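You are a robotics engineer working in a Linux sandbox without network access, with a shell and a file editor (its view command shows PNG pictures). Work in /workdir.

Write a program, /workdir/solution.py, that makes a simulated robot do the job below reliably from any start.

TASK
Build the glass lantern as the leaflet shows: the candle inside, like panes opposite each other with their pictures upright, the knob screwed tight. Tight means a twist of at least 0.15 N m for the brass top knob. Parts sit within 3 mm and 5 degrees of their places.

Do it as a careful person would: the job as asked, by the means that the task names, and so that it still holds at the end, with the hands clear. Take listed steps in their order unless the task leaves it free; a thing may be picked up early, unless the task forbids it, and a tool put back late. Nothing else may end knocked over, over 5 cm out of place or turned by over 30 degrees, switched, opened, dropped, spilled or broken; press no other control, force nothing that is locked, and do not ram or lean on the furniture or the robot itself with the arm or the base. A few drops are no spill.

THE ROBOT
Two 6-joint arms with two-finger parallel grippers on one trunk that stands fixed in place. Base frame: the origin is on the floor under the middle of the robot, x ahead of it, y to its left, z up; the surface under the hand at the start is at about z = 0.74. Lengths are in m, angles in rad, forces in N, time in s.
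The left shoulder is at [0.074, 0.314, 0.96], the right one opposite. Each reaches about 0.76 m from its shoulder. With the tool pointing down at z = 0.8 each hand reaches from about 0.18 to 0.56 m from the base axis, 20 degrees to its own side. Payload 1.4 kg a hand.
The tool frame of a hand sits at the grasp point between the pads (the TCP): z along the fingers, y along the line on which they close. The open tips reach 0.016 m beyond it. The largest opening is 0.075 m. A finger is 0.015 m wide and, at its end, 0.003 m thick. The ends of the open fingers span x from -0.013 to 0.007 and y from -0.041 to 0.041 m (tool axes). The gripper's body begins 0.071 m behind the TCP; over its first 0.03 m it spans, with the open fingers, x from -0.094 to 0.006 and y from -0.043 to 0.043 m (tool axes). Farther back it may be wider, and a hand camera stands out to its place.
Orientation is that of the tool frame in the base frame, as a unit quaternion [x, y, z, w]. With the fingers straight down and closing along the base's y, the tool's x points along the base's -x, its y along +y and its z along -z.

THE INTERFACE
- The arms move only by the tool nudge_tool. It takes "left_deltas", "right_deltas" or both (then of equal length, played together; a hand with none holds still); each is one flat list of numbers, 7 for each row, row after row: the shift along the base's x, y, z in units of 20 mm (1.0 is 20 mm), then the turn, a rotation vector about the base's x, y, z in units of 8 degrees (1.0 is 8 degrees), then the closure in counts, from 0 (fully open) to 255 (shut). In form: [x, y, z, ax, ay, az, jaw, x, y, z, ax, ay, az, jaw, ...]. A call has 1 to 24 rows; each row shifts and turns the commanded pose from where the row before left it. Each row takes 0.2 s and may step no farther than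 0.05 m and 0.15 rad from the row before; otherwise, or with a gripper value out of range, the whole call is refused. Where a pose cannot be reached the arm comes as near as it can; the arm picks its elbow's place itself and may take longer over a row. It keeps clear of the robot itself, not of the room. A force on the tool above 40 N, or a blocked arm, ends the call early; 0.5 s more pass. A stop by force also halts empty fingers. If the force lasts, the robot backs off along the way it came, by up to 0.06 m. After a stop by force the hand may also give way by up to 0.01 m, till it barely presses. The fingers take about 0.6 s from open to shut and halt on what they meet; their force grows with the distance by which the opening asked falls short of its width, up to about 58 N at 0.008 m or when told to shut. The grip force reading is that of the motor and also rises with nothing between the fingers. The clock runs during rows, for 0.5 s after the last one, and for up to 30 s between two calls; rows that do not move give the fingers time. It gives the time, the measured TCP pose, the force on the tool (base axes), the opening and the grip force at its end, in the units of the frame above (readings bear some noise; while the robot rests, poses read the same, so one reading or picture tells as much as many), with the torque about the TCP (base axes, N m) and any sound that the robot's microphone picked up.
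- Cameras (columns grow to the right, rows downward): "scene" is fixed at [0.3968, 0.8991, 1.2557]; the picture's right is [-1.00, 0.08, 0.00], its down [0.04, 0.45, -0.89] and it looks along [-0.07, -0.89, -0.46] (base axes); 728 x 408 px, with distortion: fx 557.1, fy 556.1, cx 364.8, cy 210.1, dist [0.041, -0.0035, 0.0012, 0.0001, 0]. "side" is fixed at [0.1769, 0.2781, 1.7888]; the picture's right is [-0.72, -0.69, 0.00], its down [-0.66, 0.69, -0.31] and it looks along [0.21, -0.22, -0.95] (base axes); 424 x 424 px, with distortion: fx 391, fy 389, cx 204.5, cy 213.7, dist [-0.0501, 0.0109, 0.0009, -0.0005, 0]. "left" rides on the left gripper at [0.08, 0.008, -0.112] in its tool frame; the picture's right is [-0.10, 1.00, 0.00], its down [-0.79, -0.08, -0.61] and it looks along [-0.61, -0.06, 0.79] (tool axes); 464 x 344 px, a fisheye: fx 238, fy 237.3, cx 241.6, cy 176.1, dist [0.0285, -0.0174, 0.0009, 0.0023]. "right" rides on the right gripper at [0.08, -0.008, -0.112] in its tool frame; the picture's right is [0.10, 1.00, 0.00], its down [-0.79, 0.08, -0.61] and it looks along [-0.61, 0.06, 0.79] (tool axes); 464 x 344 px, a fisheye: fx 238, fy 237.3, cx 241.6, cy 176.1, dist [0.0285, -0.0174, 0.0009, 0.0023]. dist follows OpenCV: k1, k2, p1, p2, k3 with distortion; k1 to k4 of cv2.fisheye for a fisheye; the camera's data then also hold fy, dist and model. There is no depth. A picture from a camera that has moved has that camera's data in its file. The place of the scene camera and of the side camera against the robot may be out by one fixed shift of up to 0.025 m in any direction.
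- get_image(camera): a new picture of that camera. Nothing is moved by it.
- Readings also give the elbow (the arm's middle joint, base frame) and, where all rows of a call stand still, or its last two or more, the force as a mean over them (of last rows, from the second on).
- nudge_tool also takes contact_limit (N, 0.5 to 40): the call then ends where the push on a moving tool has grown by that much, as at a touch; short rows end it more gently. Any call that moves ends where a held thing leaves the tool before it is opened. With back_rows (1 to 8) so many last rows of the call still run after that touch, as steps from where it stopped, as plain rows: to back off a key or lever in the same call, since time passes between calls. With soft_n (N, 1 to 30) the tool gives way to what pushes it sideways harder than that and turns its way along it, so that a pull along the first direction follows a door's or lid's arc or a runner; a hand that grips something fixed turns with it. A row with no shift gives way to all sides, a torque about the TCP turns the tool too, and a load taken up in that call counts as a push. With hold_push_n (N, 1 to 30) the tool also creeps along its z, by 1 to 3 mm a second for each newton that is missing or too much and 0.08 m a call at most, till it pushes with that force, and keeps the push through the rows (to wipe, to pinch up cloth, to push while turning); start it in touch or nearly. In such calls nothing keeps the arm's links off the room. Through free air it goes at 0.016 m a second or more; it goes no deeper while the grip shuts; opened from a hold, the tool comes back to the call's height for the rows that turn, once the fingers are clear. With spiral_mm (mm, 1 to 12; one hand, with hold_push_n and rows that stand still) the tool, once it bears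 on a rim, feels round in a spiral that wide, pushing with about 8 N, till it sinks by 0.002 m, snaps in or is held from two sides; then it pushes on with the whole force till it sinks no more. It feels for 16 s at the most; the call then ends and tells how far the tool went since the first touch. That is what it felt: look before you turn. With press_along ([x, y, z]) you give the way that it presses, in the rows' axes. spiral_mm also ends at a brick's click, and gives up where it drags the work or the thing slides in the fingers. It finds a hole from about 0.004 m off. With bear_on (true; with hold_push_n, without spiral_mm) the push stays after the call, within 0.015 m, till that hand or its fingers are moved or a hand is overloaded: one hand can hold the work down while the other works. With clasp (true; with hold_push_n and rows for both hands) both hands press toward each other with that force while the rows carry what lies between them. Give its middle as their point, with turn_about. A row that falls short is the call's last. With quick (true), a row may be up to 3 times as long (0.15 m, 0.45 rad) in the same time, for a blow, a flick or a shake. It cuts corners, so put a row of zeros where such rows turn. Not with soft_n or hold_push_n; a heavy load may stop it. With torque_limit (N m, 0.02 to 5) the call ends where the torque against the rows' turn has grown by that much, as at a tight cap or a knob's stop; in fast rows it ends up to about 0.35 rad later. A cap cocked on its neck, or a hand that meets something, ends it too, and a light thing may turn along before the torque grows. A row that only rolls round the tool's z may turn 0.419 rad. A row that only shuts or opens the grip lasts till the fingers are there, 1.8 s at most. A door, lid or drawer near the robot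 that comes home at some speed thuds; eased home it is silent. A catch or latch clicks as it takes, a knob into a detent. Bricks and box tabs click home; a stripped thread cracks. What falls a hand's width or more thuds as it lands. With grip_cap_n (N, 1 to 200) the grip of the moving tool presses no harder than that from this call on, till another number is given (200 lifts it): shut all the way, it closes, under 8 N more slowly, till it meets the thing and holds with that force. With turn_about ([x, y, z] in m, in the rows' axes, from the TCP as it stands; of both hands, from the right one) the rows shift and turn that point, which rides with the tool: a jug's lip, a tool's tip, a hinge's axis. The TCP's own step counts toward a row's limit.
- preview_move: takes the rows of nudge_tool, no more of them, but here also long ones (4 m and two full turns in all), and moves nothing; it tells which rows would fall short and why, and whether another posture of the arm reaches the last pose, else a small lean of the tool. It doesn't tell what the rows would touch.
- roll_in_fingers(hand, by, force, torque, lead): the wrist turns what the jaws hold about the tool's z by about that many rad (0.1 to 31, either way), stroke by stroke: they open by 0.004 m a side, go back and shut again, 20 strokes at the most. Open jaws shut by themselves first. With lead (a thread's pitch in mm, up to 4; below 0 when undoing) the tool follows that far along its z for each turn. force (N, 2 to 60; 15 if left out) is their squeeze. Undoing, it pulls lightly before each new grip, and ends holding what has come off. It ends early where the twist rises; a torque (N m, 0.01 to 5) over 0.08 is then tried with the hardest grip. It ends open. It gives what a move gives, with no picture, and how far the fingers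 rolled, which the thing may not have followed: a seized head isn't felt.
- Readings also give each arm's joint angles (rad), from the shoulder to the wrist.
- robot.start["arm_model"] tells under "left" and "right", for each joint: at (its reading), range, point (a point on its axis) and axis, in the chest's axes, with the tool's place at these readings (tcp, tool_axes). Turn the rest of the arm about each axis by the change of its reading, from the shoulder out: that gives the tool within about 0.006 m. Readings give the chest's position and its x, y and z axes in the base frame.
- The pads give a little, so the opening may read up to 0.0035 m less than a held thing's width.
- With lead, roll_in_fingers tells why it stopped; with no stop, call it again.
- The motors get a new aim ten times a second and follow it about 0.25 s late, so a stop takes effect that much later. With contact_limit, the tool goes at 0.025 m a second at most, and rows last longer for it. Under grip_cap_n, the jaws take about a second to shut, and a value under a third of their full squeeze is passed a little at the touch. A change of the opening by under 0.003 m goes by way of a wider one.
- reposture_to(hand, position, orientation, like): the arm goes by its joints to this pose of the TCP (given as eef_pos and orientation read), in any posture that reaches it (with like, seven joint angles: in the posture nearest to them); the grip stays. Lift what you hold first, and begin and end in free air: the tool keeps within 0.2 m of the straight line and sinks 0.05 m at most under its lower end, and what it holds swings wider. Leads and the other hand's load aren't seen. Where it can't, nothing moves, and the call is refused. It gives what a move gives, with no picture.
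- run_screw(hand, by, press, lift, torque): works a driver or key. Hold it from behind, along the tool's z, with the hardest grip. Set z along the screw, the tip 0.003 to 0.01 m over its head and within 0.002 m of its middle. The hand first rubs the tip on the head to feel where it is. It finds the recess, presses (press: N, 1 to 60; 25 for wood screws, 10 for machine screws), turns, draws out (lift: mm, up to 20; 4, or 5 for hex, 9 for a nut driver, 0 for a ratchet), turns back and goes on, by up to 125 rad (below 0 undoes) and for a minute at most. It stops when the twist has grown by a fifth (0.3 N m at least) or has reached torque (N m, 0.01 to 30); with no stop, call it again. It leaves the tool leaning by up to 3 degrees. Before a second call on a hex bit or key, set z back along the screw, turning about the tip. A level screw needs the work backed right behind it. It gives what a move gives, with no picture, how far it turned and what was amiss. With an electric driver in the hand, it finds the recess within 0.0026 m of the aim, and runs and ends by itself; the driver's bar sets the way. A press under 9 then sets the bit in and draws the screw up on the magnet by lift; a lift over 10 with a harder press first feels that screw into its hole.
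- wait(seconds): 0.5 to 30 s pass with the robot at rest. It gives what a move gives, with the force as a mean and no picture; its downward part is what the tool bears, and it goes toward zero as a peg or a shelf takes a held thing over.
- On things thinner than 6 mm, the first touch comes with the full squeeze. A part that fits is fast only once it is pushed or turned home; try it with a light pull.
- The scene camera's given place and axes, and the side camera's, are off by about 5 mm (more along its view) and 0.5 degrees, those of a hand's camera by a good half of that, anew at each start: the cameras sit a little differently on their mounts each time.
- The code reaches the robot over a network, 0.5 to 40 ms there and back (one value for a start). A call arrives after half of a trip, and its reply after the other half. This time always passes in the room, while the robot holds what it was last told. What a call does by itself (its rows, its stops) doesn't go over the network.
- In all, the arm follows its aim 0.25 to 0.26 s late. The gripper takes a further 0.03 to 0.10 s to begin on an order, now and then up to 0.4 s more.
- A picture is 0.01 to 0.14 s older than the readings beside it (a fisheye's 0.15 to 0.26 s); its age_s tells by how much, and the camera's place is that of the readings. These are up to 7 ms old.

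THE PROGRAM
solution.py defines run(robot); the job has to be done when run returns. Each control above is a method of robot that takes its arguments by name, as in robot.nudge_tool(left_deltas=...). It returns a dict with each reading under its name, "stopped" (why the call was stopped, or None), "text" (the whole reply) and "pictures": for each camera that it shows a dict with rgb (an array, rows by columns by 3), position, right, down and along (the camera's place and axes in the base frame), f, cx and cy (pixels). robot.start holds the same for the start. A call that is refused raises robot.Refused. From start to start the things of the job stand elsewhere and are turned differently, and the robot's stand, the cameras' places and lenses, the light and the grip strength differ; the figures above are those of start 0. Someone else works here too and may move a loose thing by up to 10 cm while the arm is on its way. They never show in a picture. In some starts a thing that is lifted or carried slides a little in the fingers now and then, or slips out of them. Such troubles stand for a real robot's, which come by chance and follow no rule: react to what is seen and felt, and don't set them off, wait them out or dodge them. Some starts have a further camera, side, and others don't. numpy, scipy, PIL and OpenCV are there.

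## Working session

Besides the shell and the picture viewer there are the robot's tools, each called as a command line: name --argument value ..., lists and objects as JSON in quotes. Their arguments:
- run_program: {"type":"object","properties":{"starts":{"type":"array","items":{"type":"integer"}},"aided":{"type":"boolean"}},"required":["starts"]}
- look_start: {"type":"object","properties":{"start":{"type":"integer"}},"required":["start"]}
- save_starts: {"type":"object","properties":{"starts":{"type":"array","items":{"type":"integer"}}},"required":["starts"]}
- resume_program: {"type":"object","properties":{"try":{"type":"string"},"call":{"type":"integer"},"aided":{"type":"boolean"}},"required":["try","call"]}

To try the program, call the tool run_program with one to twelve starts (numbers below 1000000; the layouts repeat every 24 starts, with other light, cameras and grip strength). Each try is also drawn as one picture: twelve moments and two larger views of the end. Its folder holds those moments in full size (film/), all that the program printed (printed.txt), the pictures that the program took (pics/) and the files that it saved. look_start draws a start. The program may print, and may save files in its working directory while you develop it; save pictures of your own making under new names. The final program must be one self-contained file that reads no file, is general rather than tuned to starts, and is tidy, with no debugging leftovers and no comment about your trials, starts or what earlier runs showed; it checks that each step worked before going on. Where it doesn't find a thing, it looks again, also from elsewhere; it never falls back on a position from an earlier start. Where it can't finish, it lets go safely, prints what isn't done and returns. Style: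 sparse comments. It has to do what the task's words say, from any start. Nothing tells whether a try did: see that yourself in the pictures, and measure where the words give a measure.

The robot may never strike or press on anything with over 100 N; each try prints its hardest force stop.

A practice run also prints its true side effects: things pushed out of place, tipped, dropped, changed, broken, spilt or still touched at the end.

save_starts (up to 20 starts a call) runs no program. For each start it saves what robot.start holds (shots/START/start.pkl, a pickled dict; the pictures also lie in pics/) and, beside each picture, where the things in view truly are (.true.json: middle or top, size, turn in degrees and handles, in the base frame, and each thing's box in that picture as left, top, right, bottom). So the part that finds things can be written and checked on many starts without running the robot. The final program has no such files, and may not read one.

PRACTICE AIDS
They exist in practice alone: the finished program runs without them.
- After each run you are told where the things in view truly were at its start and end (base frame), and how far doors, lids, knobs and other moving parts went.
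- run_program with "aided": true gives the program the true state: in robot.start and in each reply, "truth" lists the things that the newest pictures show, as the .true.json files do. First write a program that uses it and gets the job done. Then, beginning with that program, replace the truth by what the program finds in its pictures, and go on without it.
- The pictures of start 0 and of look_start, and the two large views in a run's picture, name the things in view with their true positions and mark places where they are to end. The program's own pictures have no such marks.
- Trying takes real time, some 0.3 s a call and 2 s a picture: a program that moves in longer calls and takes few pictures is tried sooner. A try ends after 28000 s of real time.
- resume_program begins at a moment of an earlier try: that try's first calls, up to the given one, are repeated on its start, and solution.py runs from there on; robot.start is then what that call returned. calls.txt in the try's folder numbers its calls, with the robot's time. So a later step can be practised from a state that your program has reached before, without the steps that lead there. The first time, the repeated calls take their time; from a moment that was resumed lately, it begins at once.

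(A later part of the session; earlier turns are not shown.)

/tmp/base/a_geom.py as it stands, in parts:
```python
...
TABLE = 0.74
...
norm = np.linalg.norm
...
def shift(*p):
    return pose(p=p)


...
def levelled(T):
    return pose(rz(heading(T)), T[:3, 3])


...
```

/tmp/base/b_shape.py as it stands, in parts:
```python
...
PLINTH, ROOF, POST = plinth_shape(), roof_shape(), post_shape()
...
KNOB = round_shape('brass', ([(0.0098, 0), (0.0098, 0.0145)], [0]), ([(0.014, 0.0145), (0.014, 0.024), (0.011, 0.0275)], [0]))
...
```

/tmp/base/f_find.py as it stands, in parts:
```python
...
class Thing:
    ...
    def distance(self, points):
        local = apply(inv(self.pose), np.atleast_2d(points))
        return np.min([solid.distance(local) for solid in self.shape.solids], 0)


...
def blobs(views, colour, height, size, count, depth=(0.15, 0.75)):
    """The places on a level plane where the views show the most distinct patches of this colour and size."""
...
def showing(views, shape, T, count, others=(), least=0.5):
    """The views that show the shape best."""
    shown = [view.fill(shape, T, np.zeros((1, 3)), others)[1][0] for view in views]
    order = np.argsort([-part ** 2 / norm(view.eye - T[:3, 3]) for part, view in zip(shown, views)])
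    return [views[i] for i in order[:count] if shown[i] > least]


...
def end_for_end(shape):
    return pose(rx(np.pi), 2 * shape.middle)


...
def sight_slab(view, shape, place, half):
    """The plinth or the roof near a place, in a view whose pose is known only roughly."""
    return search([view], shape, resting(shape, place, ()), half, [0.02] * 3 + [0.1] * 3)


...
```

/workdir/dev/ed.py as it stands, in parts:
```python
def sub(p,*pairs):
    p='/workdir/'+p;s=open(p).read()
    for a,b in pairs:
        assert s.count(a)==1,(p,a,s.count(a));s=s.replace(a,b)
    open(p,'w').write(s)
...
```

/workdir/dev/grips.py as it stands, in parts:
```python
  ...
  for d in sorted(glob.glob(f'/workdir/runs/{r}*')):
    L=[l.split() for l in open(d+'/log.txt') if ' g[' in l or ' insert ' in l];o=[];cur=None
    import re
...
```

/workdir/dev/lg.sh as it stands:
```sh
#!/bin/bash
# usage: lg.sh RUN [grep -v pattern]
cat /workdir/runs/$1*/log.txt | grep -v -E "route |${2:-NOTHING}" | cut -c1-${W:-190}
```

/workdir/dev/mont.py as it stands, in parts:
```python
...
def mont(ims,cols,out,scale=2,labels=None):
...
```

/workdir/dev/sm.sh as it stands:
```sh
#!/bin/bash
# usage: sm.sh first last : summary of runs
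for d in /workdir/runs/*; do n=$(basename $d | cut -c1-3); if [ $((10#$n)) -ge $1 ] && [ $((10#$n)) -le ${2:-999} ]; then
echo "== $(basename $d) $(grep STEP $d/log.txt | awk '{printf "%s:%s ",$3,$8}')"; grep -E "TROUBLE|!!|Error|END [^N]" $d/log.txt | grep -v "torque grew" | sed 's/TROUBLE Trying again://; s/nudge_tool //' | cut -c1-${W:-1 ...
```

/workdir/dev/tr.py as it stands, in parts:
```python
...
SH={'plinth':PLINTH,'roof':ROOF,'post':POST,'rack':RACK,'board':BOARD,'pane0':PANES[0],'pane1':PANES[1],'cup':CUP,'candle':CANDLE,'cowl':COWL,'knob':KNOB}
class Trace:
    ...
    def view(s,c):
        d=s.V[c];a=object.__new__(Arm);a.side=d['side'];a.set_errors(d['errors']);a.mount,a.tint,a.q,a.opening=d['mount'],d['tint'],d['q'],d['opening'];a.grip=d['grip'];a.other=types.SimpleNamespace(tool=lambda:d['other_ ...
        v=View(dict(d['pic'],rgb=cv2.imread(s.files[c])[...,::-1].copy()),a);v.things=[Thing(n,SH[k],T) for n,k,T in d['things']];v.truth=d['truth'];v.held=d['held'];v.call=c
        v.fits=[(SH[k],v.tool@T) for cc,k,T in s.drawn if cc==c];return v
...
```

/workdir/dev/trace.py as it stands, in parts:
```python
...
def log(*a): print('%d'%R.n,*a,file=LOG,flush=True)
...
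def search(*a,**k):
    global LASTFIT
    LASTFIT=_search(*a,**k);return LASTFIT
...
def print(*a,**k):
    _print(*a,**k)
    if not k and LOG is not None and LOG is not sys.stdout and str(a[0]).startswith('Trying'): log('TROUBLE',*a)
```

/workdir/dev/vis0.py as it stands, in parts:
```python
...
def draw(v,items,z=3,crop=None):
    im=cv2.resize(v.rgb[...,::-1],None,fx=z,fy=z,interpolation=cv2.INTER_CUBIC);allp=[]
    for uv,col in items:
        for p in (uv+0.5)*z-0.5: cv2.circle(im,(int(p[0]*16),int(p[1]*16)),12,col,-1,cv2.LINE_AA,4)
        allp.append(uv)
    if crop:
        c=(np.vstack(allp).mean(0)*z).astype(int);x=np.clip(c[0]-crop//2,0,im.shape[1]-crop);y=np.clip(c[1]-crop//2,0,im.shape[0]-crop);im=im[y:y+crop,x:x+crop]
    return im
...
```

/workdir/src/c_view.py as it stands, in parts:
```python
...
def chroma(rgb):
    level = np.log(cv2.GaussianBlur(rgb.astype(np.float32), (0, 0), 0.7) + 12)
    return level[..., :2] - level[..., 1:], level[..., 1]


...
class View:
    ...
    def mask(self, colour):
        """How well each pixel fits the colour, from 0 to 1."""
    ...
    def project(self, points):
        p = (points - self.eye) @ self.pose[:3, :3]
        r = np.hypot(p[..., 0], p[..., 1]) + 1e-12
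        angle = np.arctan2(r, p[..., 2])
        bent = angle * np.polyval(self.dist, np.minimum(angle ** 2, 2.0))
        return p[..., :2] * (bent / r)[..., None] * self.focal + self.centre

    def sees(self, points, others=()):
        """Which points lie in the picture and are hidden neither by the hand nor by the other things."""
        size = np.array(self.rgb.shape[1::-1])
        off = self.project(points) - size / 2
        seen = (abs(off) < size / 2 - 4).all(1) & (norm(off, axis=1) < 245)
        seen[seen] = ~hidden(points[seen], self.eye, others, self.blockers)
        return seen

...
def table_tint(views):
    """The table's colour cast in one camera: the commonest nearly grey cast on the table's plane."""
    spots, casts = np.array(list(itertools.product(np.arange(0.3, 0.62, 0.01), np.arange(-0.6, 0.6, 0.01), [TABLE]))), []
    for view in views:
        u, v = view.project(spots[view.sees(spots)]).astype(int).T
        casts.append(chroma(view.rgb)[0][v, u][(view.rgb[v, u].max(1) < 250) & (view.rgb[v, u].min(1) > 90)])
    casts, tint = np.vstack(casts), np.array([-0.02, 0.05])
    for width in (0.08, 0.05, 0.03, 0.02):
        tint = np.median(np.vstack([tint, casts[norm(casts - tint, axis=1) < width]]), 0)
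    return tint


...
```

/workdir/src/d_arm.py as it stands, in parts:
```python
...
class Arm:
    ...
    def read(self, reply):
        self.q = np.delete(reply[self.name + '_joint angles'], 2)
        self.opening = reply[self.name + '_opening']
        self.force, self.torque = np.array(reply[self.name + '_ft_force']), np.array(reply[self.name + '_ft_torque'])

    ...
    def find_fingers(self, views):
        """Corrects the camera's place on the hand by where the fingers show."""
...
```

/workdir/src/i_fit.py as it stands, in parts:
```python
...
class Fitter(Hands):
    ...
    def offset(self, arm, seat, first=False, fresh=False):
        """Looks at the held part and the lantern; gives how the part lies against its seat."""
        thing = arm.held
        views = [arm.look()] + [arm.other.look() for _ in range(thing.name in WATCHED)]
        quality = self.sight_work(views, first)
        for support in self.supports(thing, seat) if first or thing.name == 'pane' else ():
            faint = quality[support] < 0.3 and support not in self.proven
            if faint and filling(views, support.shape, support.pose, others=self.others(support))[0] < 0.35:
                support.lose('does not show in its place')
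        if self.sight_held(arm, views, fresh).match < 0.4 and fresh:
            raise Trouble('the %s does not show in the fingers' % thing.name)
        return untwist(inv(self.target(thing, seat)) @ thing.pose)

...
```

```bash
cd /workdir; dev/sm.sh 37 | grep -v "^==" | wc -l; echo 71; dev/lg.sh 037_start71 | sed -n '/STEP 0/,+1p;/STEP 3 done/,$p' | head -24;  echo 64; dev/lg.sh 037_start64 | grep -E "sites|pick|STEP 1 " ; echo 60; dev/lg.sh 037_start60 | grep -E "STEP|TROUBLE|pick|leaning"
```

```text
38
71
52 STEP 0 done; resume at call 51 clock 101 cpu 18
52 plinth err[-1.1 -1.6 0.4] t0/0; roof err[-2.6 0.7 0.3] t6/6; cup err[1.6 -0.2 -5.5] t19/18; candle err[-0.3 4.8 -0.7] t1/0; cowl err[-3.0 1.4 -0.1] t0/0; knob err[-3.3 0.4 0.6] t0/0;
155 STEP 3 done; resume at call 154 clock 271 cpu 2
155  pick post left cost 0.54 pitch -0 lean 0
157   resight post False m0.80 f0.14 n116 err[-5.3 0.3 -2.5] t1/0 0.1s
157 TROUBLE Trying again: the post is not where it was.
163   resight post False m0.74 f0.21 n232 err[-5.3 0.3 -2.5] t1/0 0.1s
163   locate post False 3 err[-5.3 0.3 -2.5] t1/0 0.4s
177   resight post False m0.46 f0.44 n438 err[-5.3 0.3 -2.5] t1/0 0.2s
177   locate post False 10 err[-5.3 0.3 -2.5] t1/0 3.0s
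194   resight post False m0.46 f0.44 n438 err[-5.3 0.3 -2.5] t1/0 0.2s
194   locate post False 18 err[-5.3 0.3 -2.5] t1/0 3.3s
211   resight post False m0.46 f0.44 n438 err[-5.3 0.3 -2.5] t1/0 0.2s
211   locate post False 26 err[-5.3 0.3 -2.5] t1/0 3.3s
228   resight post True m0.49 f0.53 n455 err[-1.0 2.2 -2.3] t0/0 0.2s
235   resight post False m0.35 f0.35 n285 err[-1.0 2.2 -2.3] t0/0 0.2s
235   locate post False 34 err[-1.0 2.2 -2.3] t0/0 3.7s
235 TROUBLE Trying again: the post cannot be found.
241   resight post False m0.45 f0.29 n448 err[-1.0 2.2 -2.3] t0/0 0.2s
241   locate post False 3 err[-1.0 2.2 -2.3] t0/0 0.2s
257   resight post False m0.45 f0.29 n448 err[-1.0 2.2 -2.3] t0/0 0.2s
257   locate post False 11 err[-1.0 2.2 -2.3] t0/0 2.5s
274   resight post False m0.45 f0.29 n448 err[-1.0 2.2 -2.3] t0/0 0.2s
274   locate post False 19 err[-1.0 2.2 -2.3] t0/0 3.1s
64
53  sites 262 [('0.47', [], '[280.0 -45.0 740.0][0.0 0.0 75.0]')] 3.7s
53  pick plinth right cost 0.51 pitch -0 lean 0
87 STEP 1 done; resume at call 86 clock 178 cpu 14
87  pick cup right cost 0.47 pitch -0 lean 0
113  pick candle right cost 0.50 pitch -0 lean 0
139  pick post left cost 0.73 pitch -10 lean 0
173  pick post left cost 0.61 pitch -0 lean 0
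202  pick post left cost 0.77 pitch -10 lean 0
237  pick post left cost 0.89 pitch -20 lean 0
275  pick pane left cost 0.99 pitch -20 lean 0
323  pick pane left cost 1.00 pitch -20 lean 0
369  pick pane left cost 1.21 pitch -30 lean 0
60
51 STEP 0 done; resume at call 50 clock 101 cpu 16
51  pick plinth left cost 0.54 pitch -0 lean 0
88 STEP 1 done; resume at call 87 clock 174 cpu 12
88  pick cup right cost 0.48 pitch -0 lean 0
113 STEP 2 done; resume at call 112 clock 208 cpu 1
113  pick candle right cost 0.49 pitch -0 lean 0
138 STEP 3 done; resume at call 137 clock 242 cpu 1
138  pick post left cost 0.52 pitch -0 lean 0
172 STEP 4 done; resume at call 170 clock 284 cpu 3
172  pick post left cost 0.55 pitch -0 lean 0
205 STEP 5 done; resume at call 203 clock 328 cpu 3
205  pick post left cost 0.65 pitch -0 lean 0
239 STEP 6 done; resume at call 237 clock 378 cpu 4
239  pick post left cost 0.63 pitch -0 lean 0
277 STEP 7 done; resume at call 275 clock 432 cpu 5
277  pick pane left cost 0.80 pitch -10 lean 0
317 STEP 8 done; resume at call 315 clock 493 cpu 5
322   leaning None 1.4s true [0, 0, 0, 0]
322  pick pane left cost 0.78 pitch -0 lean 0
456 TROUBLE Trying again: the pane would not go in.
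462   leaning None 1.4s true [0, 0, 0, 0]
497 STEP 9 done; resume at call 495 clock 721 cpu 6
503   leaning None 3.0s true [0, 0, 0, 0]
503  pick pane left cost 0.88 pitch -10 lean 0
546 STEP 10 done; resume at call 544 clock 794 cpu 8
552   leaning None 3.2s true [0, 0, 0, 0]
552  pick pane left cost 1.05 pitch -20 lean 0
598 STEP 11 done; resume at call 596 clock 875 cpu 8
604   leaning None 3.4s true [0, 0, 0, 0]
604  pick roof right cost 0.68 pitch -0 lean 0
623 TROUBLE Trying again: the post does not show in its place.
672 TROUBLE Trying again: the post cannot be found.
710 TROUBLE Trying again: the post cannot be found.
748 TROUBLE Trying again: the post cannot be found.
```

```bash
cd /workdir; dev/lg.sh 037_start60 | sed -n '/pick roof/,$p' | head -22; cat > /tmp/m.py <<'E'
import sys
run,out,col=sys.argv[1:4];cs=[int(c) for c in sys.argv[4:]]
sys.argv=['x'];exec(open('/workdir/dev/tr.py').read())
t=Trace(run);ims=[]
for c in cs:
    v=t.view(c);ims+=[v.rgb[...,::-1].copy(),np.dstack([(v.mask(k)*255).astype(np.uint8) for k in col.split(',')])]
mont(ims,4,'/workdir/v/'+out+'.png',1,[str(c) for c in cs for _ in(0,1)])
E
cp /tmp/m.py dev/masks.py; OMP_NUM_THREADS=1 python dev/masks.py 037_start71 a dark,wood,board 157 159 161 163
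```

```text
604  pick roof right cost 0.68 pitch -0 lean 0
607   resight roof True m0.79 f0.89 n372 err[1.0 -0.3 0.3] t0/0 0.1s
609   resight roof True m0.79 f0.89 n340 err[0.6 -0.2 0.1] t0/0 0.1s
616  insert roof
623 TROUBLE Trying again: the post does not show in its place.
635   resight post False m0.39 f0.46 n275 err[-2.3 1.2 0.7] t1/0 0.1s
635   locate post True 3 err[-30.9 -211.5 -71.9] t80/0 0.9s
639   resight post False m0.04 f0.02 n319 err[-30.9 -211.5 -71.9] t80/0 0.1s
656   resight post False m0.14 f0.14 n434 err[-30.9 -211.5 -71.9] t80/0 0.1s
656   locate post False 11 err[-30.9 -211.5 -71.9] t80/0 2.5s
672   resight post False m0.07 f0.01 n504 err[-30.9 -211.5 -71.9] t80/0 0.1s
672   locate post False 19 err[-30.9 -211.5 -71.9] t80/0 2.6s
672 TROUBLE Trying again: the post cannot be found.
680   resight post False m0.07 f0.01 n565 err[-30.9 -211.5 -71.9] t80/0 0.1s
680   locate post False 3 err[-30.9 -211.5 -71.9] t80/0 0.0s
694   resight post False m0.07 f0.01 n565 err[-30.9 -211.5 -71.9] t80/0 0.1s
694   locate post False 10 err[-30.9 -211.5 -71.9] t80/0 2.0s
710   resight post False m0.07 f0.01 n565 err[-30.9 -211.5 -71.9] t80/0 0.1s
710   locate post False 18 err[-30.9 -211.5 -71.9] t80/0 2.6s
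710 TROUBLE Trying again: the post cannot be found.
718   resight post False m0.07 f0.01 n565 err[-30.9 -211.5 -71.9] t80/0 0.1s
718   locate post False 3 err[-30.9 -211.5 -71.9] t80/0 0.0sTraceback (most recent call last):
  File "/workdir/dev/masks.py", line 4, in <module>
    t=Trace(run);ims=[]
  File "<string>", line 7, in __init__
IndexError: list index out of range
```

View /workdir/v/a.png

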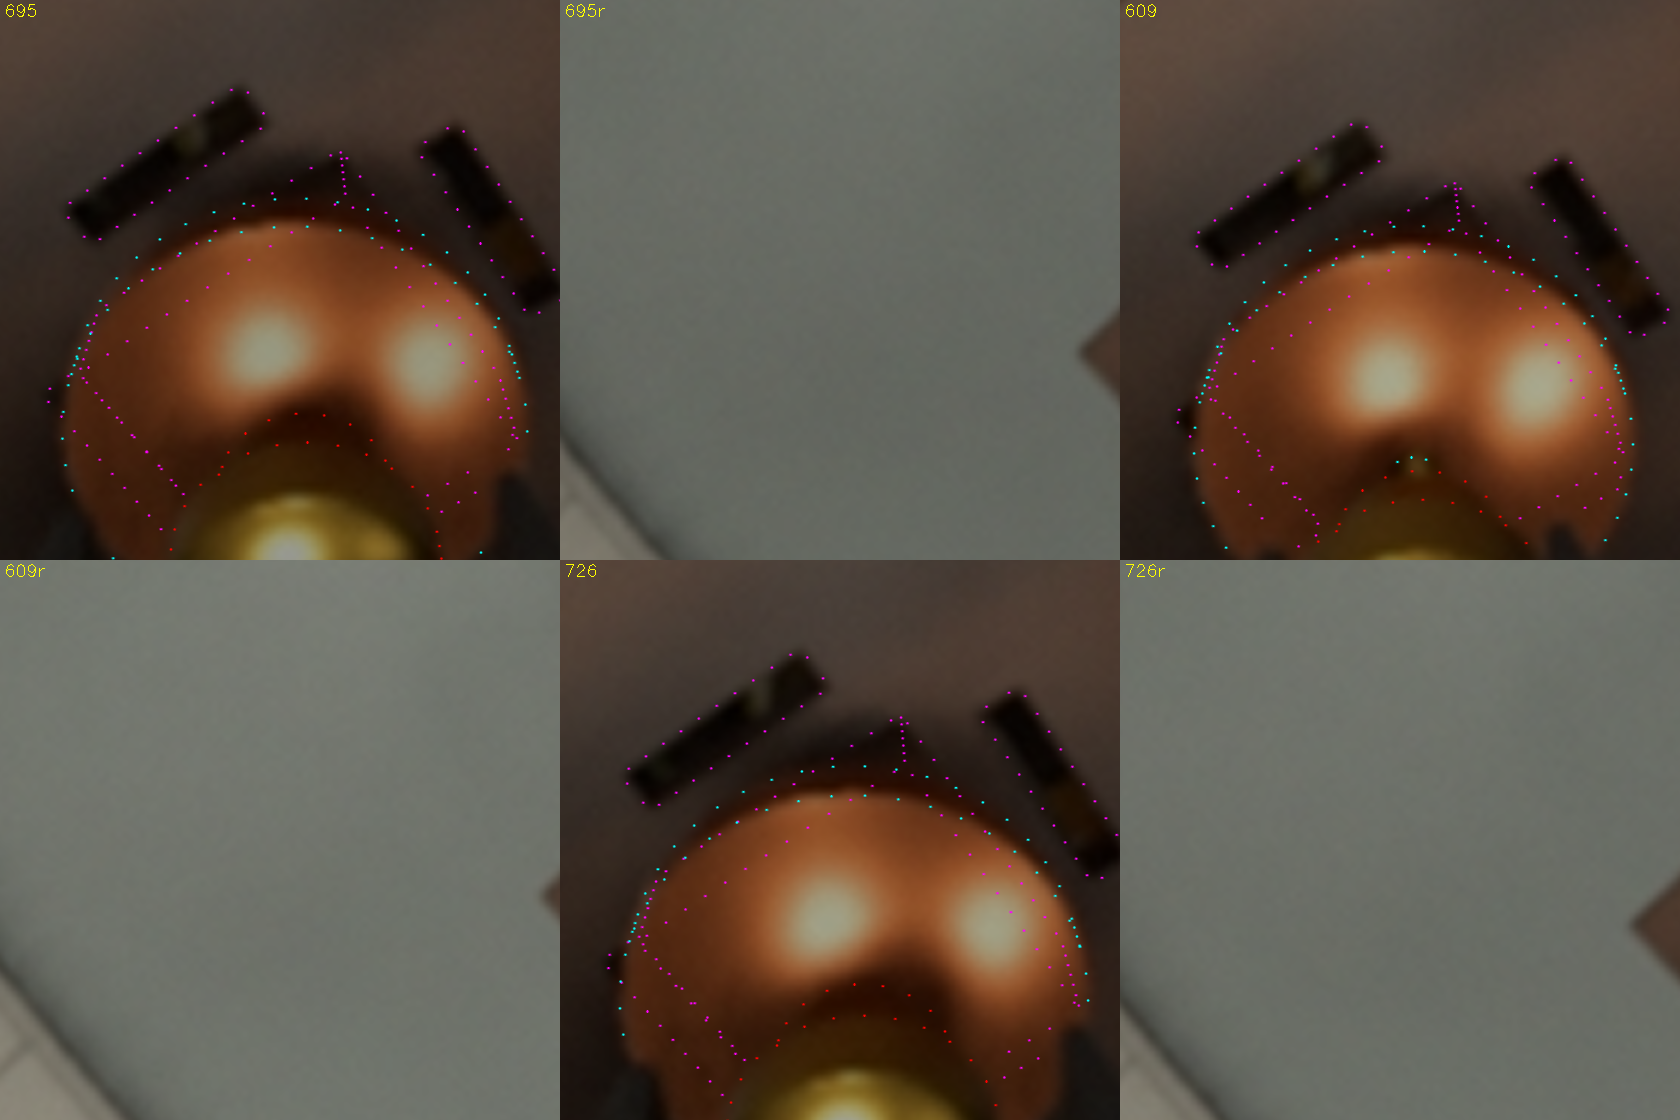

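```bash
cd /workdir; cat > dev/masks.py <<'E'
import sys
RUN,OUT,COL=sys.argv[1:4];CS=[int(c) for c in sys.argv[4:]]
sys.argv=['x'];exec(open('/workdir/dev/tr.py').read())
t=Trace(RUN);ims=[]
for c in CS:
    v=t.view(c);ims+=[v.rgb[...,::-1].copy(),np.dstack([(v.mask(k)*255).astype(np.uint8) for k in COL.split(',')])]
mont(ims,4,'/workdir/v/'+OUT+'.png',1,[str(c) for c in CS for _ in(0,1)])
E
OMP_NUM_THREADS=1 python dev/masks.py 037_start71 a dark,wood,board 157 159 161 163 && OMP_NUM_THREADS=1 python dev/masks.py 037_start60 b dark,wood,board 621 622 && python -c "
import cv2,numpy as np
cv2.imwrite('/workdir/v/a.png',np.vstack([cv2.imread('/workdir/v/a.png'),cv2.imread('/workdir/v/b.png')]))"
```

```text
Traceback (most recent call last):
  File "/workdir/dev/masks.py", line 6, in <module>
    v=t.view(c);ims+=[v.rgb[...,::-1].copy(),np.dstack([(v.mask(k)*255).astype(np.uint8) for k in COL.split(',')])]
  File "<string>", line 10, in view
KeyError: 621
```

```bash
cd /workdir; OMP_NUM_THREADS=1 python dev/masks.py 037_start60 b dark,wood,board 622 623 && python -c "
import cv2,numpy as np
cv2.imwrite('/workdir/v/c.png',np.vstack([cv2.imread('/workdir/v/a.png'),cv2.imread('/workdir/v/b.png')]))"
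```

```text
(no output)
```

View /workdir/v/c.png

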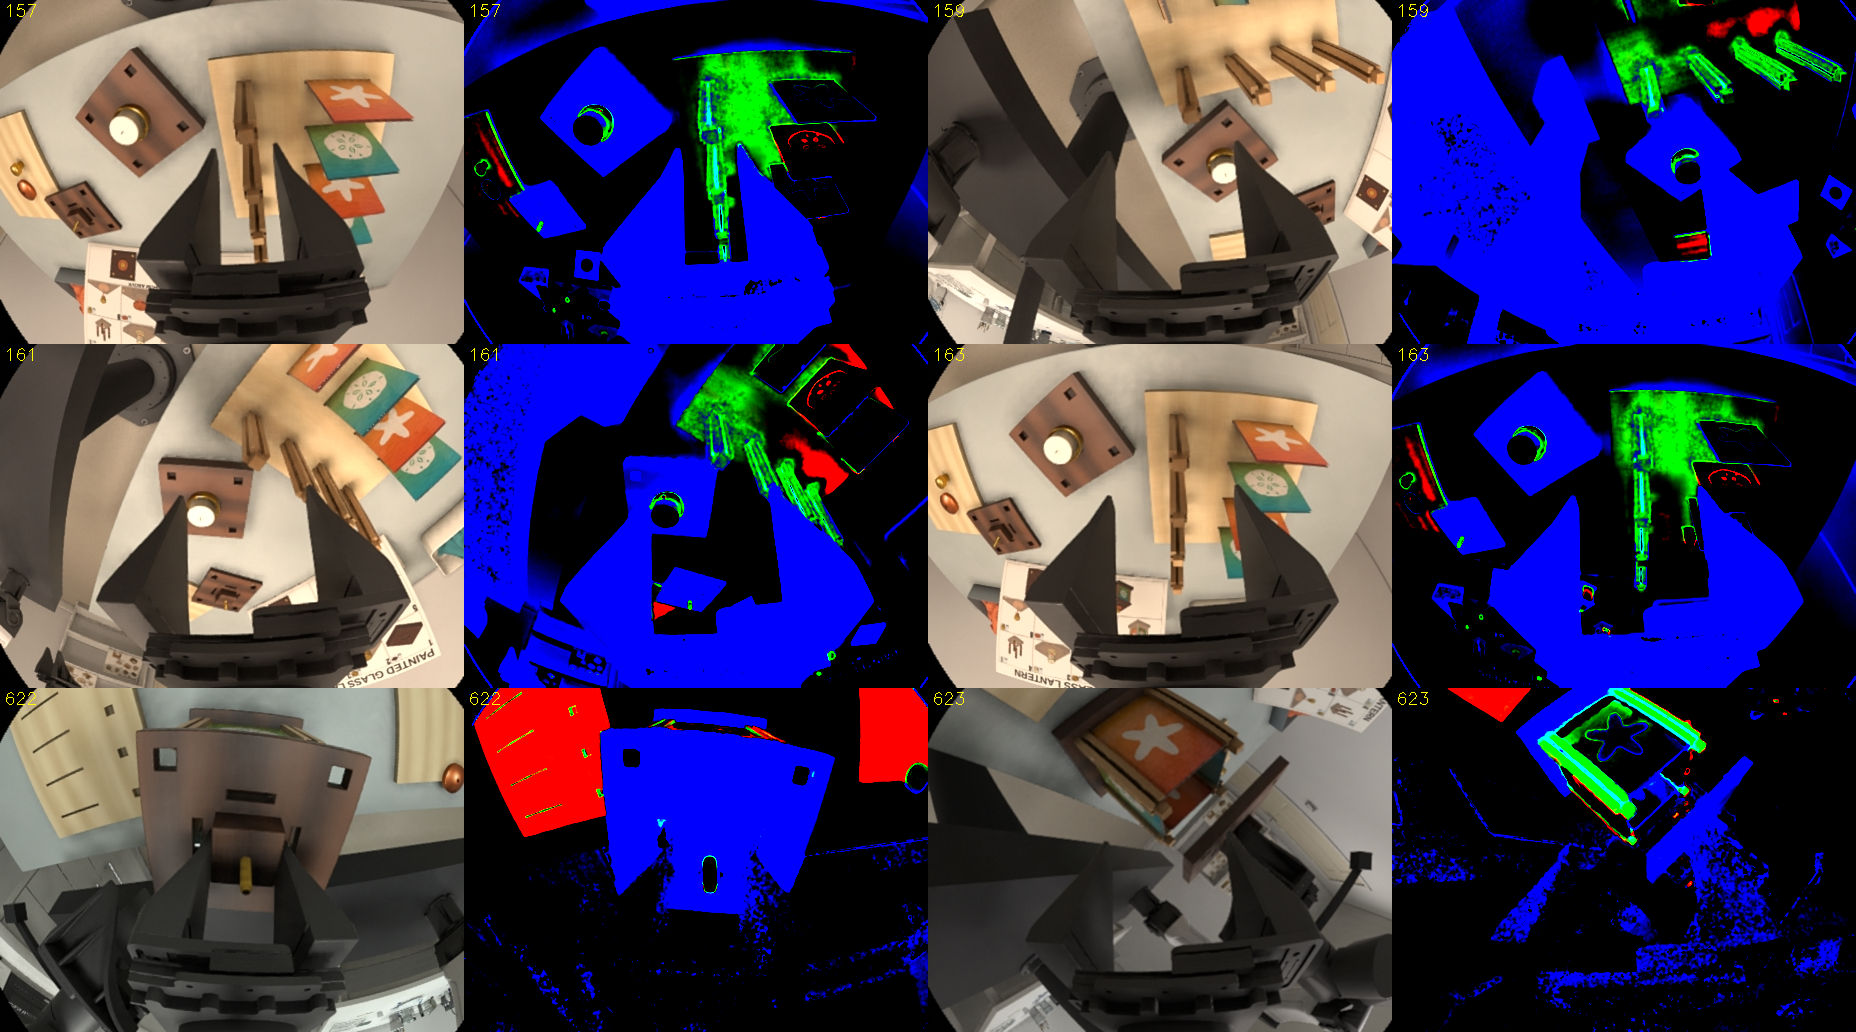

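```bash
cd /workdir; cat > /tmp/tint.py <<'E'
import sys
sys.argv=['x'];exec(open('/workdir/dev/tr.py').read())
for d in sorted(glob.glob('runs/03[0-27]*'))+sorted(glob.glob('runs/036*')):
    t=Trace(d[5:]);o=[]
    for side in(1,-1):
        cs=[c for c in sorted(t.V) if t.V[c]['side']==side];vs=[t.view(c) for c in cs[:8]];used=t.V[cs[-1]]['tint'];th=t.view(cs[12]).things
        if not th: th=t.view(cs[-1]).things
        spots=np.array(list(itertools.product(np.arange(0.3,0.62,0.01),np.arange(-0.6,0.6,0.01),[TABLE])));spots=spots[np.min([x.distance(spots) for x in th],0)>.03];C=[];L=[]
        for v in vs:
            u,w=v.project(spots[v.sees(spots,th)]).astype(int).T;ok=(v.rgb[w,u].max(1)<250)&(v.rgb[w,u].min(1)>90);C.append(chroma(v.rgb)[0][w,u][ok]);L.append(np.c_[v.rgb[w,u].max(1)>=250,v.rgb[w,u,1]])
        C=np.vstack(C);L=np.vstack(L);o.append('used %s med %s iqr %s clip %.2f G %.0f'%((used*100).round(0),(np.median(C,0)*100).round(0),(np.subtract(*np.percentile(C,[75,25],axis=0))*100).round(0),L[:,0].mean(),np.median(L[:,1])))
    print(d[5:],*o,sep=' | ')
E
OMP_NUM_THREADS=1 python /tmp/tint.py
```

```text
030_start48 | used [-7.  1.] med [-7.  1.] iqr [1. 1.] clip 0.00 G 179 | used [-2.  6.] med [-2.  6.] iqr [1. 1.] clip 0.00 G 192
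030_start49 | used [-0.  5.] med [-0.  5.] iqr [1. 1.] clip 0.00 G 171 | used [-3.  3.] med [-3.  3.] iqr [1. 1.] clip 0.00 G 170
030_start50 | used [-3.  3.] med [-2.  3.] iqr [1. 1.] clip 0.00 G 165 | used [-3.  2.] med [-3.  3.] iqr [1. 1.] clip 0.00 G 165
030_start51 | used [-4.  4.] med [-4.  4.] iqr [1. 0.] clip 0.00 G 182 | used [-1.  5.] med [-1.  6.] iqr [1. 1.] clip 0.01 G 182
031_start52 | used [-3.  5.] med [-2.  5.] iqr [1. 1.] clip 0.00 G 162 | used [-3.  4.] med [-3.  4.] iqr [1. 1.] clip 0.00 G 173
031_start53 | used [-4.  2.] med [-4.  2.] iqr [1. 1.] clip 0.00 G 152 | used [-3.  3.] med [-3.  3.] iqr [1. 1.] clip 0.00 G 171
031_start54 | used [-0.  5.] med [-0.  5.] iqr [1. 1.] clip 0.00 G 184 | used [1. 6.] med [1. 6.] iqr [1. 1.] clip 0.00 G 178
031_start55 | used [-1.  4.] med [-1.  4.] iqr [1. 1.] clip 0.00 G 160 | used [-1.  5.] med [-1.  5.] iqr [1. 1.] clip 0.00 G 190
032_start49 | used [-0.  5.] med [-0.  5.] iqr [1. 1.] clip 0.00 G 170 | used [-3.  3.] med [-3.  3.] iqr [1. 1.] clip 0.00 G 170
032_start51 | used [-4.  4.] med [-4.  4.] iqr [1. 0.] clip 0.00 G 182 | used [-1.  5.] med [-1.  6.] iqr [1. 1.] clip 0.01 G 182
032_start52 | used [-3.  5.] med [-2.  6.] iqr [1. 1.] clip 0.00 G 162 | used [-3.  4.] med [-3.  4.] iqr [1. 1.] clip 0.00 G 173
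032_start53 | used [-4.  2.] med [-4.  2.] iqr [1. 1.] clip 0.00 G 151 | used [-3.  3.] med [-3.  3.] iqr [1. 1.] clip 0.00 G 171
032_start54 | used [-0.  5.] med [-0.  5.] iqr [1. 1.] clip 0.00 G 181 | used [1. 6.] med [1. 6.] iqr [1. 1.] clip 0.00 G 177Traceback (most recent call last):
  File "/tmp/tint.py", line 6, in <module>
    cs=[c for c in sorted(t.V) if t.V[c]['side']==side];vs=[t.view(c) for c in cs[:8]];used=t.V[cs[-1]]['tint'];th=t.view(cs[12]).things
                                                                                                                          ~~^^^^
IndexError: list index out of range
```

```bash
cd /workdir; sed -i "s/for d in .*/for d in sorted(glob.glob('runs\/037*'))+sorted(glob.glob('runs\/036*')):/; s/th=t.view(cs\[12\]).things/th=t.view(cs[min(12,len(cs)-1)]).things/" /tmp/tint.py; OMP_NUM_THREADS=1 python /tmp/tint.py; dev/lg.sh 037_start66 | head -12
```

```text
037_start55 | used [-1.  4.] med [-1.  4.] iqr [1. 1.] clip 0.00 G 160 | used [-1.  5.] med [-1.  5.] iqr [1. 1.] clip 0.00 G 190
037_start58 | used [1. 4.] med [1. 4.] iqr [1. 1.] clip 0.00 G 161 | used [-8.  3.] med [-8.  3.] iqr [1. 0.] clip 0.00 G 175
037_start60 | used [-2.  3.] med [-2.  3.] iqr [1. 1.] clip 0.00 G 129 | used [-6.  5.] med [-6.  5.] iqr [1. 1.] clip 0.00 G 161
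037_start64 | used [-1.  7.] med [-1.  7.] iqr [1. 1.] clip 0.00 G 157 | used [-4.  4.] med [-4.  4.] iqr [1. 1.] clip 0.00 G 191
037_start65 | used [0. 4.] med [0. 5.] iqr [1. 1.] clip 0.00 G 142 | used [-4. -0.] med [-4. -0.] iqr [1. 1.] clip 0.00 G 171
037_start66 | used [-2.  5.] med [-2.  5.] iqr [1. 1.] clip 0.00 G 175 | used [-0.  6.] med [-0.  6.] iqr [1. 1.] clip 0.03 G 198
037_start67 | used [0. 6.] med [0. 6.] iqr [1. 1.] clip 0.00 G 122 | used [-3.  4.] med [-3.  4.] iqr [1. 1.] clip 0.00 G 188
037_start68 | used [2. 7.] med [2. 7.] iqr [1. 1.] clip 0.00 G 174 | used [-1.  5.] med [-1.  5.] iqr [1. 1.] clip 0.00 G 176
037_start69 | used [-5.  2.] med [-5.  2.] iqr [1. 1.] clip 0.00 G 158 | used [3. 4.] med [3. 4.] iqr [1. 1.] clip 0.00 G 174
037_start70 | used [-3.  2.] med [-3.  2.] iqr [1. 1.] clip 0.00 G 178 | used [-2.  3.] med [-2.  3.] iqr [1. 1.] clip 0.00 G 152
037_start71 | used [-4. 11.] med [ 7. 12.] iqr [1. 1.] clip 0.04 G 187 | used [1. 8.] med [1. 8.] iqr [1. 1.] clip 0.00 G 174
037_start72 | used [-2.  4.] med [-2.  5.] iqr [1. 1.] clip 0.00 G 169 | used [0. 7.] med [0. 7.] iqr [1. 1.] clip 0.00 G 190
036_start56 | used [-3.  7.] med [-3.  7.] iqr [1. 1.] clip 0.00 G 168 | used [-1.  6.] med [-1.  7.] iqr [1. 1.] clip 0.00 G 167
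036_start57 | used [-1.  5.] med [-1.  5.] iqr [1. 1.] clip 0.00 G 166 | used [-3.  5.] med [-3.  5.] iqr [1. 1.] clip 0.00 G 172
036_start58 | used [1. 4.] med [1. 4.] iqr [1. 1.] clip 0.00 G 160 | used [-8.  3.] med [-8.  3.] iqr [1. 1.] clip 0.01 G 175
036_start59 | used [-0.  5.] med [-0.  5.] iqr [1. 1.] clip 0.00 G 174 | used [1. 5.] med [1. 5.] iqr [1. 1.] clip 0.00 G 172
036_start60 | used [-2.  3.] med [-2.  3.] iqr [1. 1.] clip 0.00 G 130 | used [-6.  5.] med [-6.  5.] iqr [1. 1.] clip 0.00 G 161
036_start61 | used [-3.  6.] med [-3.  7.] iqr [1. 1.] clip 0.00 G 106 | used [-4.  5.] med [-4.  5.] iqr [1. 1.] clip 0.00 G 190
036_start62 | used [-6.  3.] med [-6.  3.] iqr [1. 1.] clip 0.00 G 165 | used [2. 6.] med [2. 6.] iqr [1. 0.] clip 0.01 G 186
036_start63 | used [-0.  6.] med [-0.  6.] iqr [1. 1.] clip 0.00 G 170 | used [-3.  5.] med [-3.  5.] iqr [1. 1.] clip 0.00 G 171
34 TROUBLE Trying again: the plinth or the roof does not show.
68   locate cup True 16 err[-0.8 -1.4 -0.9] t0/0 0.4s
68   locate candle True 16 err[-1.3 -0.7 0.6] t1/0 1.0s
68   locate cowl True 16 err[0.9 -2.9 -1.2] t0/0 0.4s
68   locate knob True 16 err[-0.3 -1.9 -0.1] t0/0 1.2s
72   resight knob True m0.54 f0.91 n99 err[6.0 -0.9 -0.3] t0/0 0.4s
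76   resight cowl True m0.57 f0.96 n165 err[1.2 -2.5 -0.9] t0/0 0.2s
80   resight cup True m0.72 f0.97 n281 err[0.1 -1.0 -1.1] t0/0 0.2s
84   resight candle True m0.52 f0.84 n173 err[0.1 -1.2 -0.2] t1/0 0.4s
84 STEP 0 done; resume at call 83 clock 164 cpu 17
84 plinth err[-0.8 -1.8 -0.0] t0/0; roof err[-1.3 -1.1 -0.7] t0/0; cup err[0.1 -1.0 -1.1] t0/0; candle err[0.1 -1.2 -0.2] t1/0; cowl err[1.2 -2.5 -0.9] t0/0; knob err[6.0 -0.9 -0.3] t0/0;
84  sites 418 [('0.52', [], '[340.0 120.0 740.0][0.0 0.0 30.0]')] 4.8s
```

```bash
cd /workdir; python - <<'E'
exec(open('/workdir/dev/ed.py').read())
sub('src/c_view.py',("""    casts, tint = np.vstack(casts), np.array([-0.02, 0.05])
    for width in (0.08, 0.05, 0.03, 0.02):
        tint = np.median(np.vstack([tint, casts[norm(casts - tint, axis=1) < width]]), 0)
    return tint
""","""    casts = np.vstack(casts)
    tint = max(casts[::len(casts) // 200 + 1], key=lambda cast: (norm(casts - cast, axis=1) < 0.015).sum() * np.exp(-30 * norm(cast - [0, 0.04]) ** 2))
    return np.median(casts[norm(casts - tint, axis=1) < 0.02], 0)
"""))
sub('src/i_fit.py',("if first or thing.name == 'pane' else ():","if thing is not self.roof else ():"))
E
cat > /tmp/cal.py <<'E'
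import sys
RUNS=sys.argv[1:];sys.argv=['x'];exec(open('/workdir/dev/tr.py').read())
for run in RUNS:
  t=Trace(run)
  for side in(1,-1):
    cs=[c for c in sorted(t.V)[:16] if t.V[c]['side']==side];own=[t.view(c) for c in cs];arm=own[0].arm
    for v in own: v.arm=arm;v.place()
    arm.find_fingers(own[:5]);arm.tint=table_tint(own);print(run,side,arm.tint)
    for place in blobs(own,'dark',TABLE+.024,.14,3):
        o=[]
        for v in showing(own,PLINTH,shift(*place[:2],TABLE),5,least=.7):
            o.append('%d:'%v.call+'/'.join('%.0f,%d'%(f.match*100,f.count) for f in[sight_slab(v,s,place,.04) for s in(PLINTH,ROOF)]))
        print('  ',place,*o)
E
OMP_NUM_THREADS=1 python /tmp/cal.py 037_start66 037_start71
```

```text
037_start66 1 [-0.02  0.05]
   [0.4  0.15 0.76] 15:90,336/44,476 3:92,377/48,454 11:93,313/42,398 7:88,309/37,387
   [ 0.51 -0.14  0.76] 13:57,376/61,446 9:60,375/60,457 15:55,375/62,448
   [ 0.75 -0.04  0.76] 17:24,366/30,424 15:39,330/31,423 13:48,238/47,419 3:50,162/40,233 5:63,112/55,138
037_start66 -1 [-0.    0.06]
   [0.41 0.17 0.76] 30:95,336/52,424 32:95,336/53,405
   [ 0.52 -0.14  0.76] 26:55,337/69,436 20:61,376/70,448 24:63,373/65,456
   [0.75 0.01 0.76] 30:48,377/41,478 34:31,376/28,462 32:61,162/29,352
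037_start71 1 [0.07 0.12]
   [0.36 0.01 0.76] 17:85,318/50,414 15:92,284/46,373
   [ 0.58 -0.15  0.76] 13:57,376/88,447 9:58,375/88,456 15:58,313/85,390
   [0.15 0.51 0.76]
037_start71 -1 [0.01 0.08]
   [0.35 0.02 0.76] 34:92,336/45,419
   [ 0.55 -0.13  0.76] 26:50,377/84,454 24:48,376/85,444 20:54,376/80,442
   [ 0.75 -0.05  0.76] 30:29,334/37,478 34:36,332/28,423 26:27,313/53,439 20:35,331/47,257 22:45,200/39,261
```

```bash
cd /workdir; W=170 dev/lg.sh 037_start58 "turn |slide " | sed -n '/STEP 13 done/,$p' | head -64
```

```text
576 STEP 13 done; resume at call 575 clock 892 cpu 3
576  pick knob right cost 0.81 pitch -0 lean 0
580   resight knob True m0.80 f0.88 n43 err[4.7 -0.0 0.1] t0/0 0.1s
582   resight knob True m0.90 f0.94 n45 err[3.1 0.0 0.1] t0/0 0.1s
591   held knob m78 n28 g[-1.7 -0.3 24.9][-0.0 0.0 0.0] op26.3 err[2.5 -0.8 0.1] t0/0
593   !! wait None | 
593 TROUBLE Trying again: the knob slipped out of the fingers.
602   resight knob False m0.14 f0.01 n121 err[-63.9 35.1 44.5] t4/180 0.5s
602   locate knob True 3 err[-3.2 -1.1 -0.5] t0/180 0.5s
606   resight knob True m0.45 f0.83 n89 err[0.8 -1.4 -0.8] t0/180 0.4s
606  pick knob right cost 0.90 pitch -20 lean 0
608   resight knob True m0.54 f0.84 n51 err[-0.5 0.1 -0.8] t0/180 0.1s
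610   resight knob True m0.51 f0.80 n52 err[0.1 -0.4 -0.8] t0/180 0.1s
616   held knob m55 n38 g[-3.9 -0.1 27.1][0.0 -20.0 -0.0] op26.2 err[0.8 -0.7 0.0] t0/179
620   held knob m54 n38 g[-3.9 -0.1 27.1][0.0 -20.0 -0.0] op26.2 err[0.3 -0.3 -0.2] t1/179
625   resight knob True m0.43 f0.84 n53 err[2.0 -2.2 -0.3] t0/180 0.1s
625   set down at [276.4 -10.0 740.0]
625  pick knob left cost 0.66 pitch -0 lean 0
630   resight knob True m0.69 f0.84 n43 err[-0.1 2.4 -0.3] t0/180 0.1s
632   resight knob True m0.40 f0.85 n45 err[-0.3 2.4 -0.4] t0/180 0.1s
639   held knob m48 n30 g[-3.8 0.8 27.0][-0.1 0.2 -0.0] op26.5 err[-1.9 0.8 -0.3] t0/180
639  insert knob
642   work 99 63 - - - - 78 off[3.5 2.0 18.3][-0.1 4.3 -0.0] rel[0.7 -1.7 -1.0] t180 m58 n32 g[-7.2 -0.2 28.8][0.0 -4.6 0.0]
644   work 72 70 31 - - 16 78 off[-0.5 0.4 9.5][-0.0 0.2 0.1] rel[-0.4 -1.3 -1.7] t176 m56 n34 g[-7.2 -0.2 28.8][0.0 -4.6 0.0]
648   caught False
650   work 73 71 29 - - 15 77 off[-1.5 0.3 13.1][0.1 0.1 -0.2] rel[-0.9 -0.9 -1.2] t176 m59 n34 g[-7.2 -0.2 28.8][0.0 -4.6 0.0]
653   work 75 70 35 - - 13 79 off[-1.4 0.4 9.2][0.0 0.0 -0.2] rel[-0.9 -0.8 -1.0] t175 m58 n34 g[-7.2 -0.2 28.8][0.0 -4.6 0.0]
657   work 72 70 27 - - 12 78 off[1.3 -0.1 9.0][0.1 -0.2 -0.0] rel[-0.3 -1.4 -1.2] t175 m56 n34 g[-7.2 -0.2 28.8][0.0 -4.6 0.0]
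660   work 73 70 29 - - 12 79 off[1.0 0.2 9.1][-0.0 -0.3 -0.1] rel[-0.5 -1.2 -1.2] t175 m57 n34 g[-7.2 -0.2 28.8][0.0 -4.6 0.0]
664   caught False
666   work 72 70 29 - - 12 76 off[0.2 -0.7 12.5][0.2 -0.1 0.1] rel[0.3 -1.7 -1.8] t175 m50 n34 g[-7.2 -0.2 28.8][0.0 -4.6 0.0]
669   work 75 71 29 - - 14 76 off[-0.9 -0.7 7.6][-0.4 0.0 -0.0] rel[-0.4 -1.1 -1.6] t176 m63 n34 g[-7.2 -0.2 28.8][0.0 -4.6 0.0]
673   caught False
675   work 75 70 32 - - 11 78 off[-1.6 0.9 13.5][0.5 0.1 0.0] rel[0.3 -1.1 -1.7] t176 m57 n34 g[-7.2 -0.2 28.8][0.0 -4.6 0.0]
677   work 74 69 28 - - 11 75 off[0.2 0.2 9.4][0.1 0.1 0.3] rel[-0.9 -1.0 -1.8] t176 m54 n34 g[-7.2 -0.2 28.8][0.0 -4.6 0.0]
682   work 73 70 28 - - 10 79 off[1.2 -0.1 8.9][0.2 0.1 0.1] rel[-0.2 -2.0 -1.3] t176 m62 n34 g[-7.2 -0.2 28.8][0.0 -4.6 0.0]
687   caught False
689   work 73 70 29 - - 10 79 off[1.1 -0.6 10.8][-0.2 0.3 -0.4] rel[-0.4 -1.1 -1.4] t176 m55 n34 g[-7.2 -0.2 28.8][0.0 -4.6 0.0]
692   work 75 71 28 - - 13 79 off[-0.4 0.4 9.0][0.1 -0.1 0.0] rel[-0.1 -1.3 -1.3] t176 m61 n34 g[-7.2 -0.2 28.8][0.0 -4.6 0.0]
694   work 77 69 30 - - 16 75 off[-1.9 0.2 9.4][0.1 -0.1 0.0] rel[-0.9 -1.0 -1.8] t176 m63 n34 g[-7.2 -0.2 28.8][0.0 -4.6 0.0]
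698   caught False
700   work 77 71 30 - - 14 80 off[-3.1 0.8 14.3][0.5 -0.1 0.1] rel[-0.7 -0.7 -1.9] t176 m51 n34 g[-7.2 -0.2 28.8][0.0 -4.6 0.0]
703   work 75 70 - - - 12 84 off[0.4 -0.2 7.3][-0.2 0.1 0.2] rel[-0.5 -1.4 -0.9] t176 m60 n34 g[-7.2 -0.2 28.8][0.0 -4.6 0.0]
705   work 73 71 - - - - 79 off[2.6 0.4 9.7][-0.0 0.2 0.0] rel[-0.4 -1.2 -1.5] t176 m62 n34 g[-7.2 -0.2 28.8][0.0 -4.6 0.0]
709   caught False
710  inserted [0.4 -0.2 14.3][0.3 -0.1 -0.0] F [-0.8 -0.1 -0.9]
713   held knob m59 n34 g[-7.2 -0.2 28.8][0.0 -4.6 0.0] op26.6 err[1.2 -1.1 -2.9] t0/176
718   resight knob True m0.44 f0.89 n46 err[-0.1 1.7 -0.3] t0/180 0.1s
718   set down at [276.4 -10.0 740.0]
718 TROUBLE Trying again: the knob would not go in.
718  pick knob left cost 0.66 pitch -0 lean 0
720   resight knob True m0.72 f0.80 n43 err[0.1 2.9 -0.4] t0/180 0.1s
722   resight knob True m0.48 f0.85 n45 err[-0.3 2.0 -0.4] t0/180 0.1s
728   held knob m45 n30 g[-2.3 0.7 26.9][-0.1 -0.1 0.0] op26.4 err[-0.4 1.9 0.0] t0/180
728  insert knob
731   work 66 69 - - - - 74 off[-1.9 -1.2 18.8][0.3 -0.7 0.3] rel[-3.1 0.9 1.5] t179 m38 n30 g[-2.3 0.7 26.9][-0.1 -0.1 0.0]
734   work 97 67 - - - - 72 off[5.8 0.5 4.2][0.0 -2.5 -0.2] rel[1.8 1.3 -4.1] t180 m57 n27 g[-6.1 0.2 32.3][-0.0 2.1 -0.0]
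737   work 98 68 - - - - 74 off[0.7 -0.3 8.9][-0.0 -0.1 -0.2] rel[1.9 1.2 -3.3] t178 m56 n28 g[-6.1 0.2 32.3][-0.0 2.1 -0.0]
741   caught False
743   work 99 68 - - - - 71 off[-0.1 0.5 10.9][-0.1 0.1 0.2] rel[2.0 0.8 -3.4] t178 m56 n28 g[-6.1 0.2 32.3][-0.0 2.1 -0.0]
745   work 98 68 - - - - 75 off[0.2 0.3 9.1][-0.1 -0.1 0.2] rel[2.1 0.4 -4.2] t178 m54 n28 g[-6.1 0.2 32.3][-0.0 2.1 -0.0]
750   caught False
752   work 99 68 - - - - 70 off[-0.1 -0.2 11.3][-0.0 -0.0 -0.1] rel[2.1 0.7 -4.0] t178 m55 n28 g[-6.1 0.2 32.3][-0.0 2.1 -0.0]
755   work 98 67 - - - - 73 off[-1.4 0.5 9.5][0.1 -0.0 0.0] rel[0.7 0.5 -3.8] t178 m57 n28 g[-6.1 0.2 32.3][-0.0 2.1 -0.0]
```

```bash
cd /workdir; cat > /tmp/inv.py <<'E'
import sys
sys.argv=['x'];exec(open('/workdir/dev/tr.py').read())
t=Trace('037_start58');ims=[]
def test(t,cs,name,sh):
    vs=[t.view(c) for c in cs];k=[x for x in vs[-1].things if x.name==name][0];T=vs[-1].fits[-1][1];oth=[x for x in vs[-1].things if x is not k and x.name!='board']
    a=search(vs,sh,[levelled(T)],.008,None,oth);b=search(vs,sh,[levelled(T)@end_for_end(sh)],.008,None,oth);print(cs,name,'up %.2f %.2f'%(a.match,a.fill),'inv %.2f %.2f'%(b.match,b.fill))
    return [draw(vs[-1],[(sh,f.pose)],5,300) for f in(a,b)]
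V=sorted(t.V)
for cs in([604,606],[608],[625],[718]): ims+=test(t,cs,'knob',KNOB)
for r in('037_start58','037_start66','037_start67','037_start68','036_start61'):
    t=Trace(r)
    for l in open(t.dir+'/log.txt'):
        if 'STEP 0' in l: break
        w=l.split()
        if w[1]=='resight' and w[2]!='candle' and w[-2] in('t0/0','t1/0'):
            c=int(w[0]);V=sorted(t.V);test(t,[V[V.index(c)-1],c],w[2],SH[w[2]])
t=Trace('037_start66');v=t.view(26);f=sight_slab(v,ROOF,np.array([.52,-.14,.76]),.04);ims+=[draw(v,[(ROOF,f.pose)],2,300),draw(v,[(ROOF,f.pose)],2,300)*0]
v=t.view(20);f=sight_slab(v,ROOF,np.array([.52,-.14,.76]),.04);ims[-1]=draw(v,[(ROOF,f.pose)],2,300)
mont(ims,5,'/workdir/v/a.png',1,[str(i) for i in range(len(ims))])
E
OMP_NUM_THREADS=1 python /tmp/inv.py
```

```text
[604, 606] knob up 0.12 0.03 inv 0.07 0.01
[608] knob up 0.17 0.04 inv 0.11 0.04
[625] knob up 0.18 0.08 inv 0.16 0.10
[718] knob up 0.27 0.50 inv 0.28 0.53
[41, 43] cup up 0.66 0.97 inv 0.55 0.82
[46, 49] knob up 0.65 0.85 inv 0.34 0.80
[70, 72] knob up 0.54 0.91 inv 0.40 0.90
[74, 76] cowl up 0.58 0.96 inv 0.66 0.97
[78, 80] cup up 0.72 0.97 inv 0.73 0.89
[41, 43] cowl up 0.56 0.82 inv 0.54 0.92
[45, 47] cup up 0.59 0.87 inv 0.61 0.88
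[49, 52] knob up 0.49 0.76 inv 0.28 0.81
[41, 44] cowl up 0.51 0.94 inv 0.48 0.97
[51, 53] knob up 0.59 0.93 inv 0.41 0.88
[41, 43] knob up 0.95 0.96 inv 0.50 0.97
[45, 48] cowl up 0.55 0.94 inv 0.59 0.94
[51, 53] cup up 0.77 0.96 inv 0.62 0.75
```

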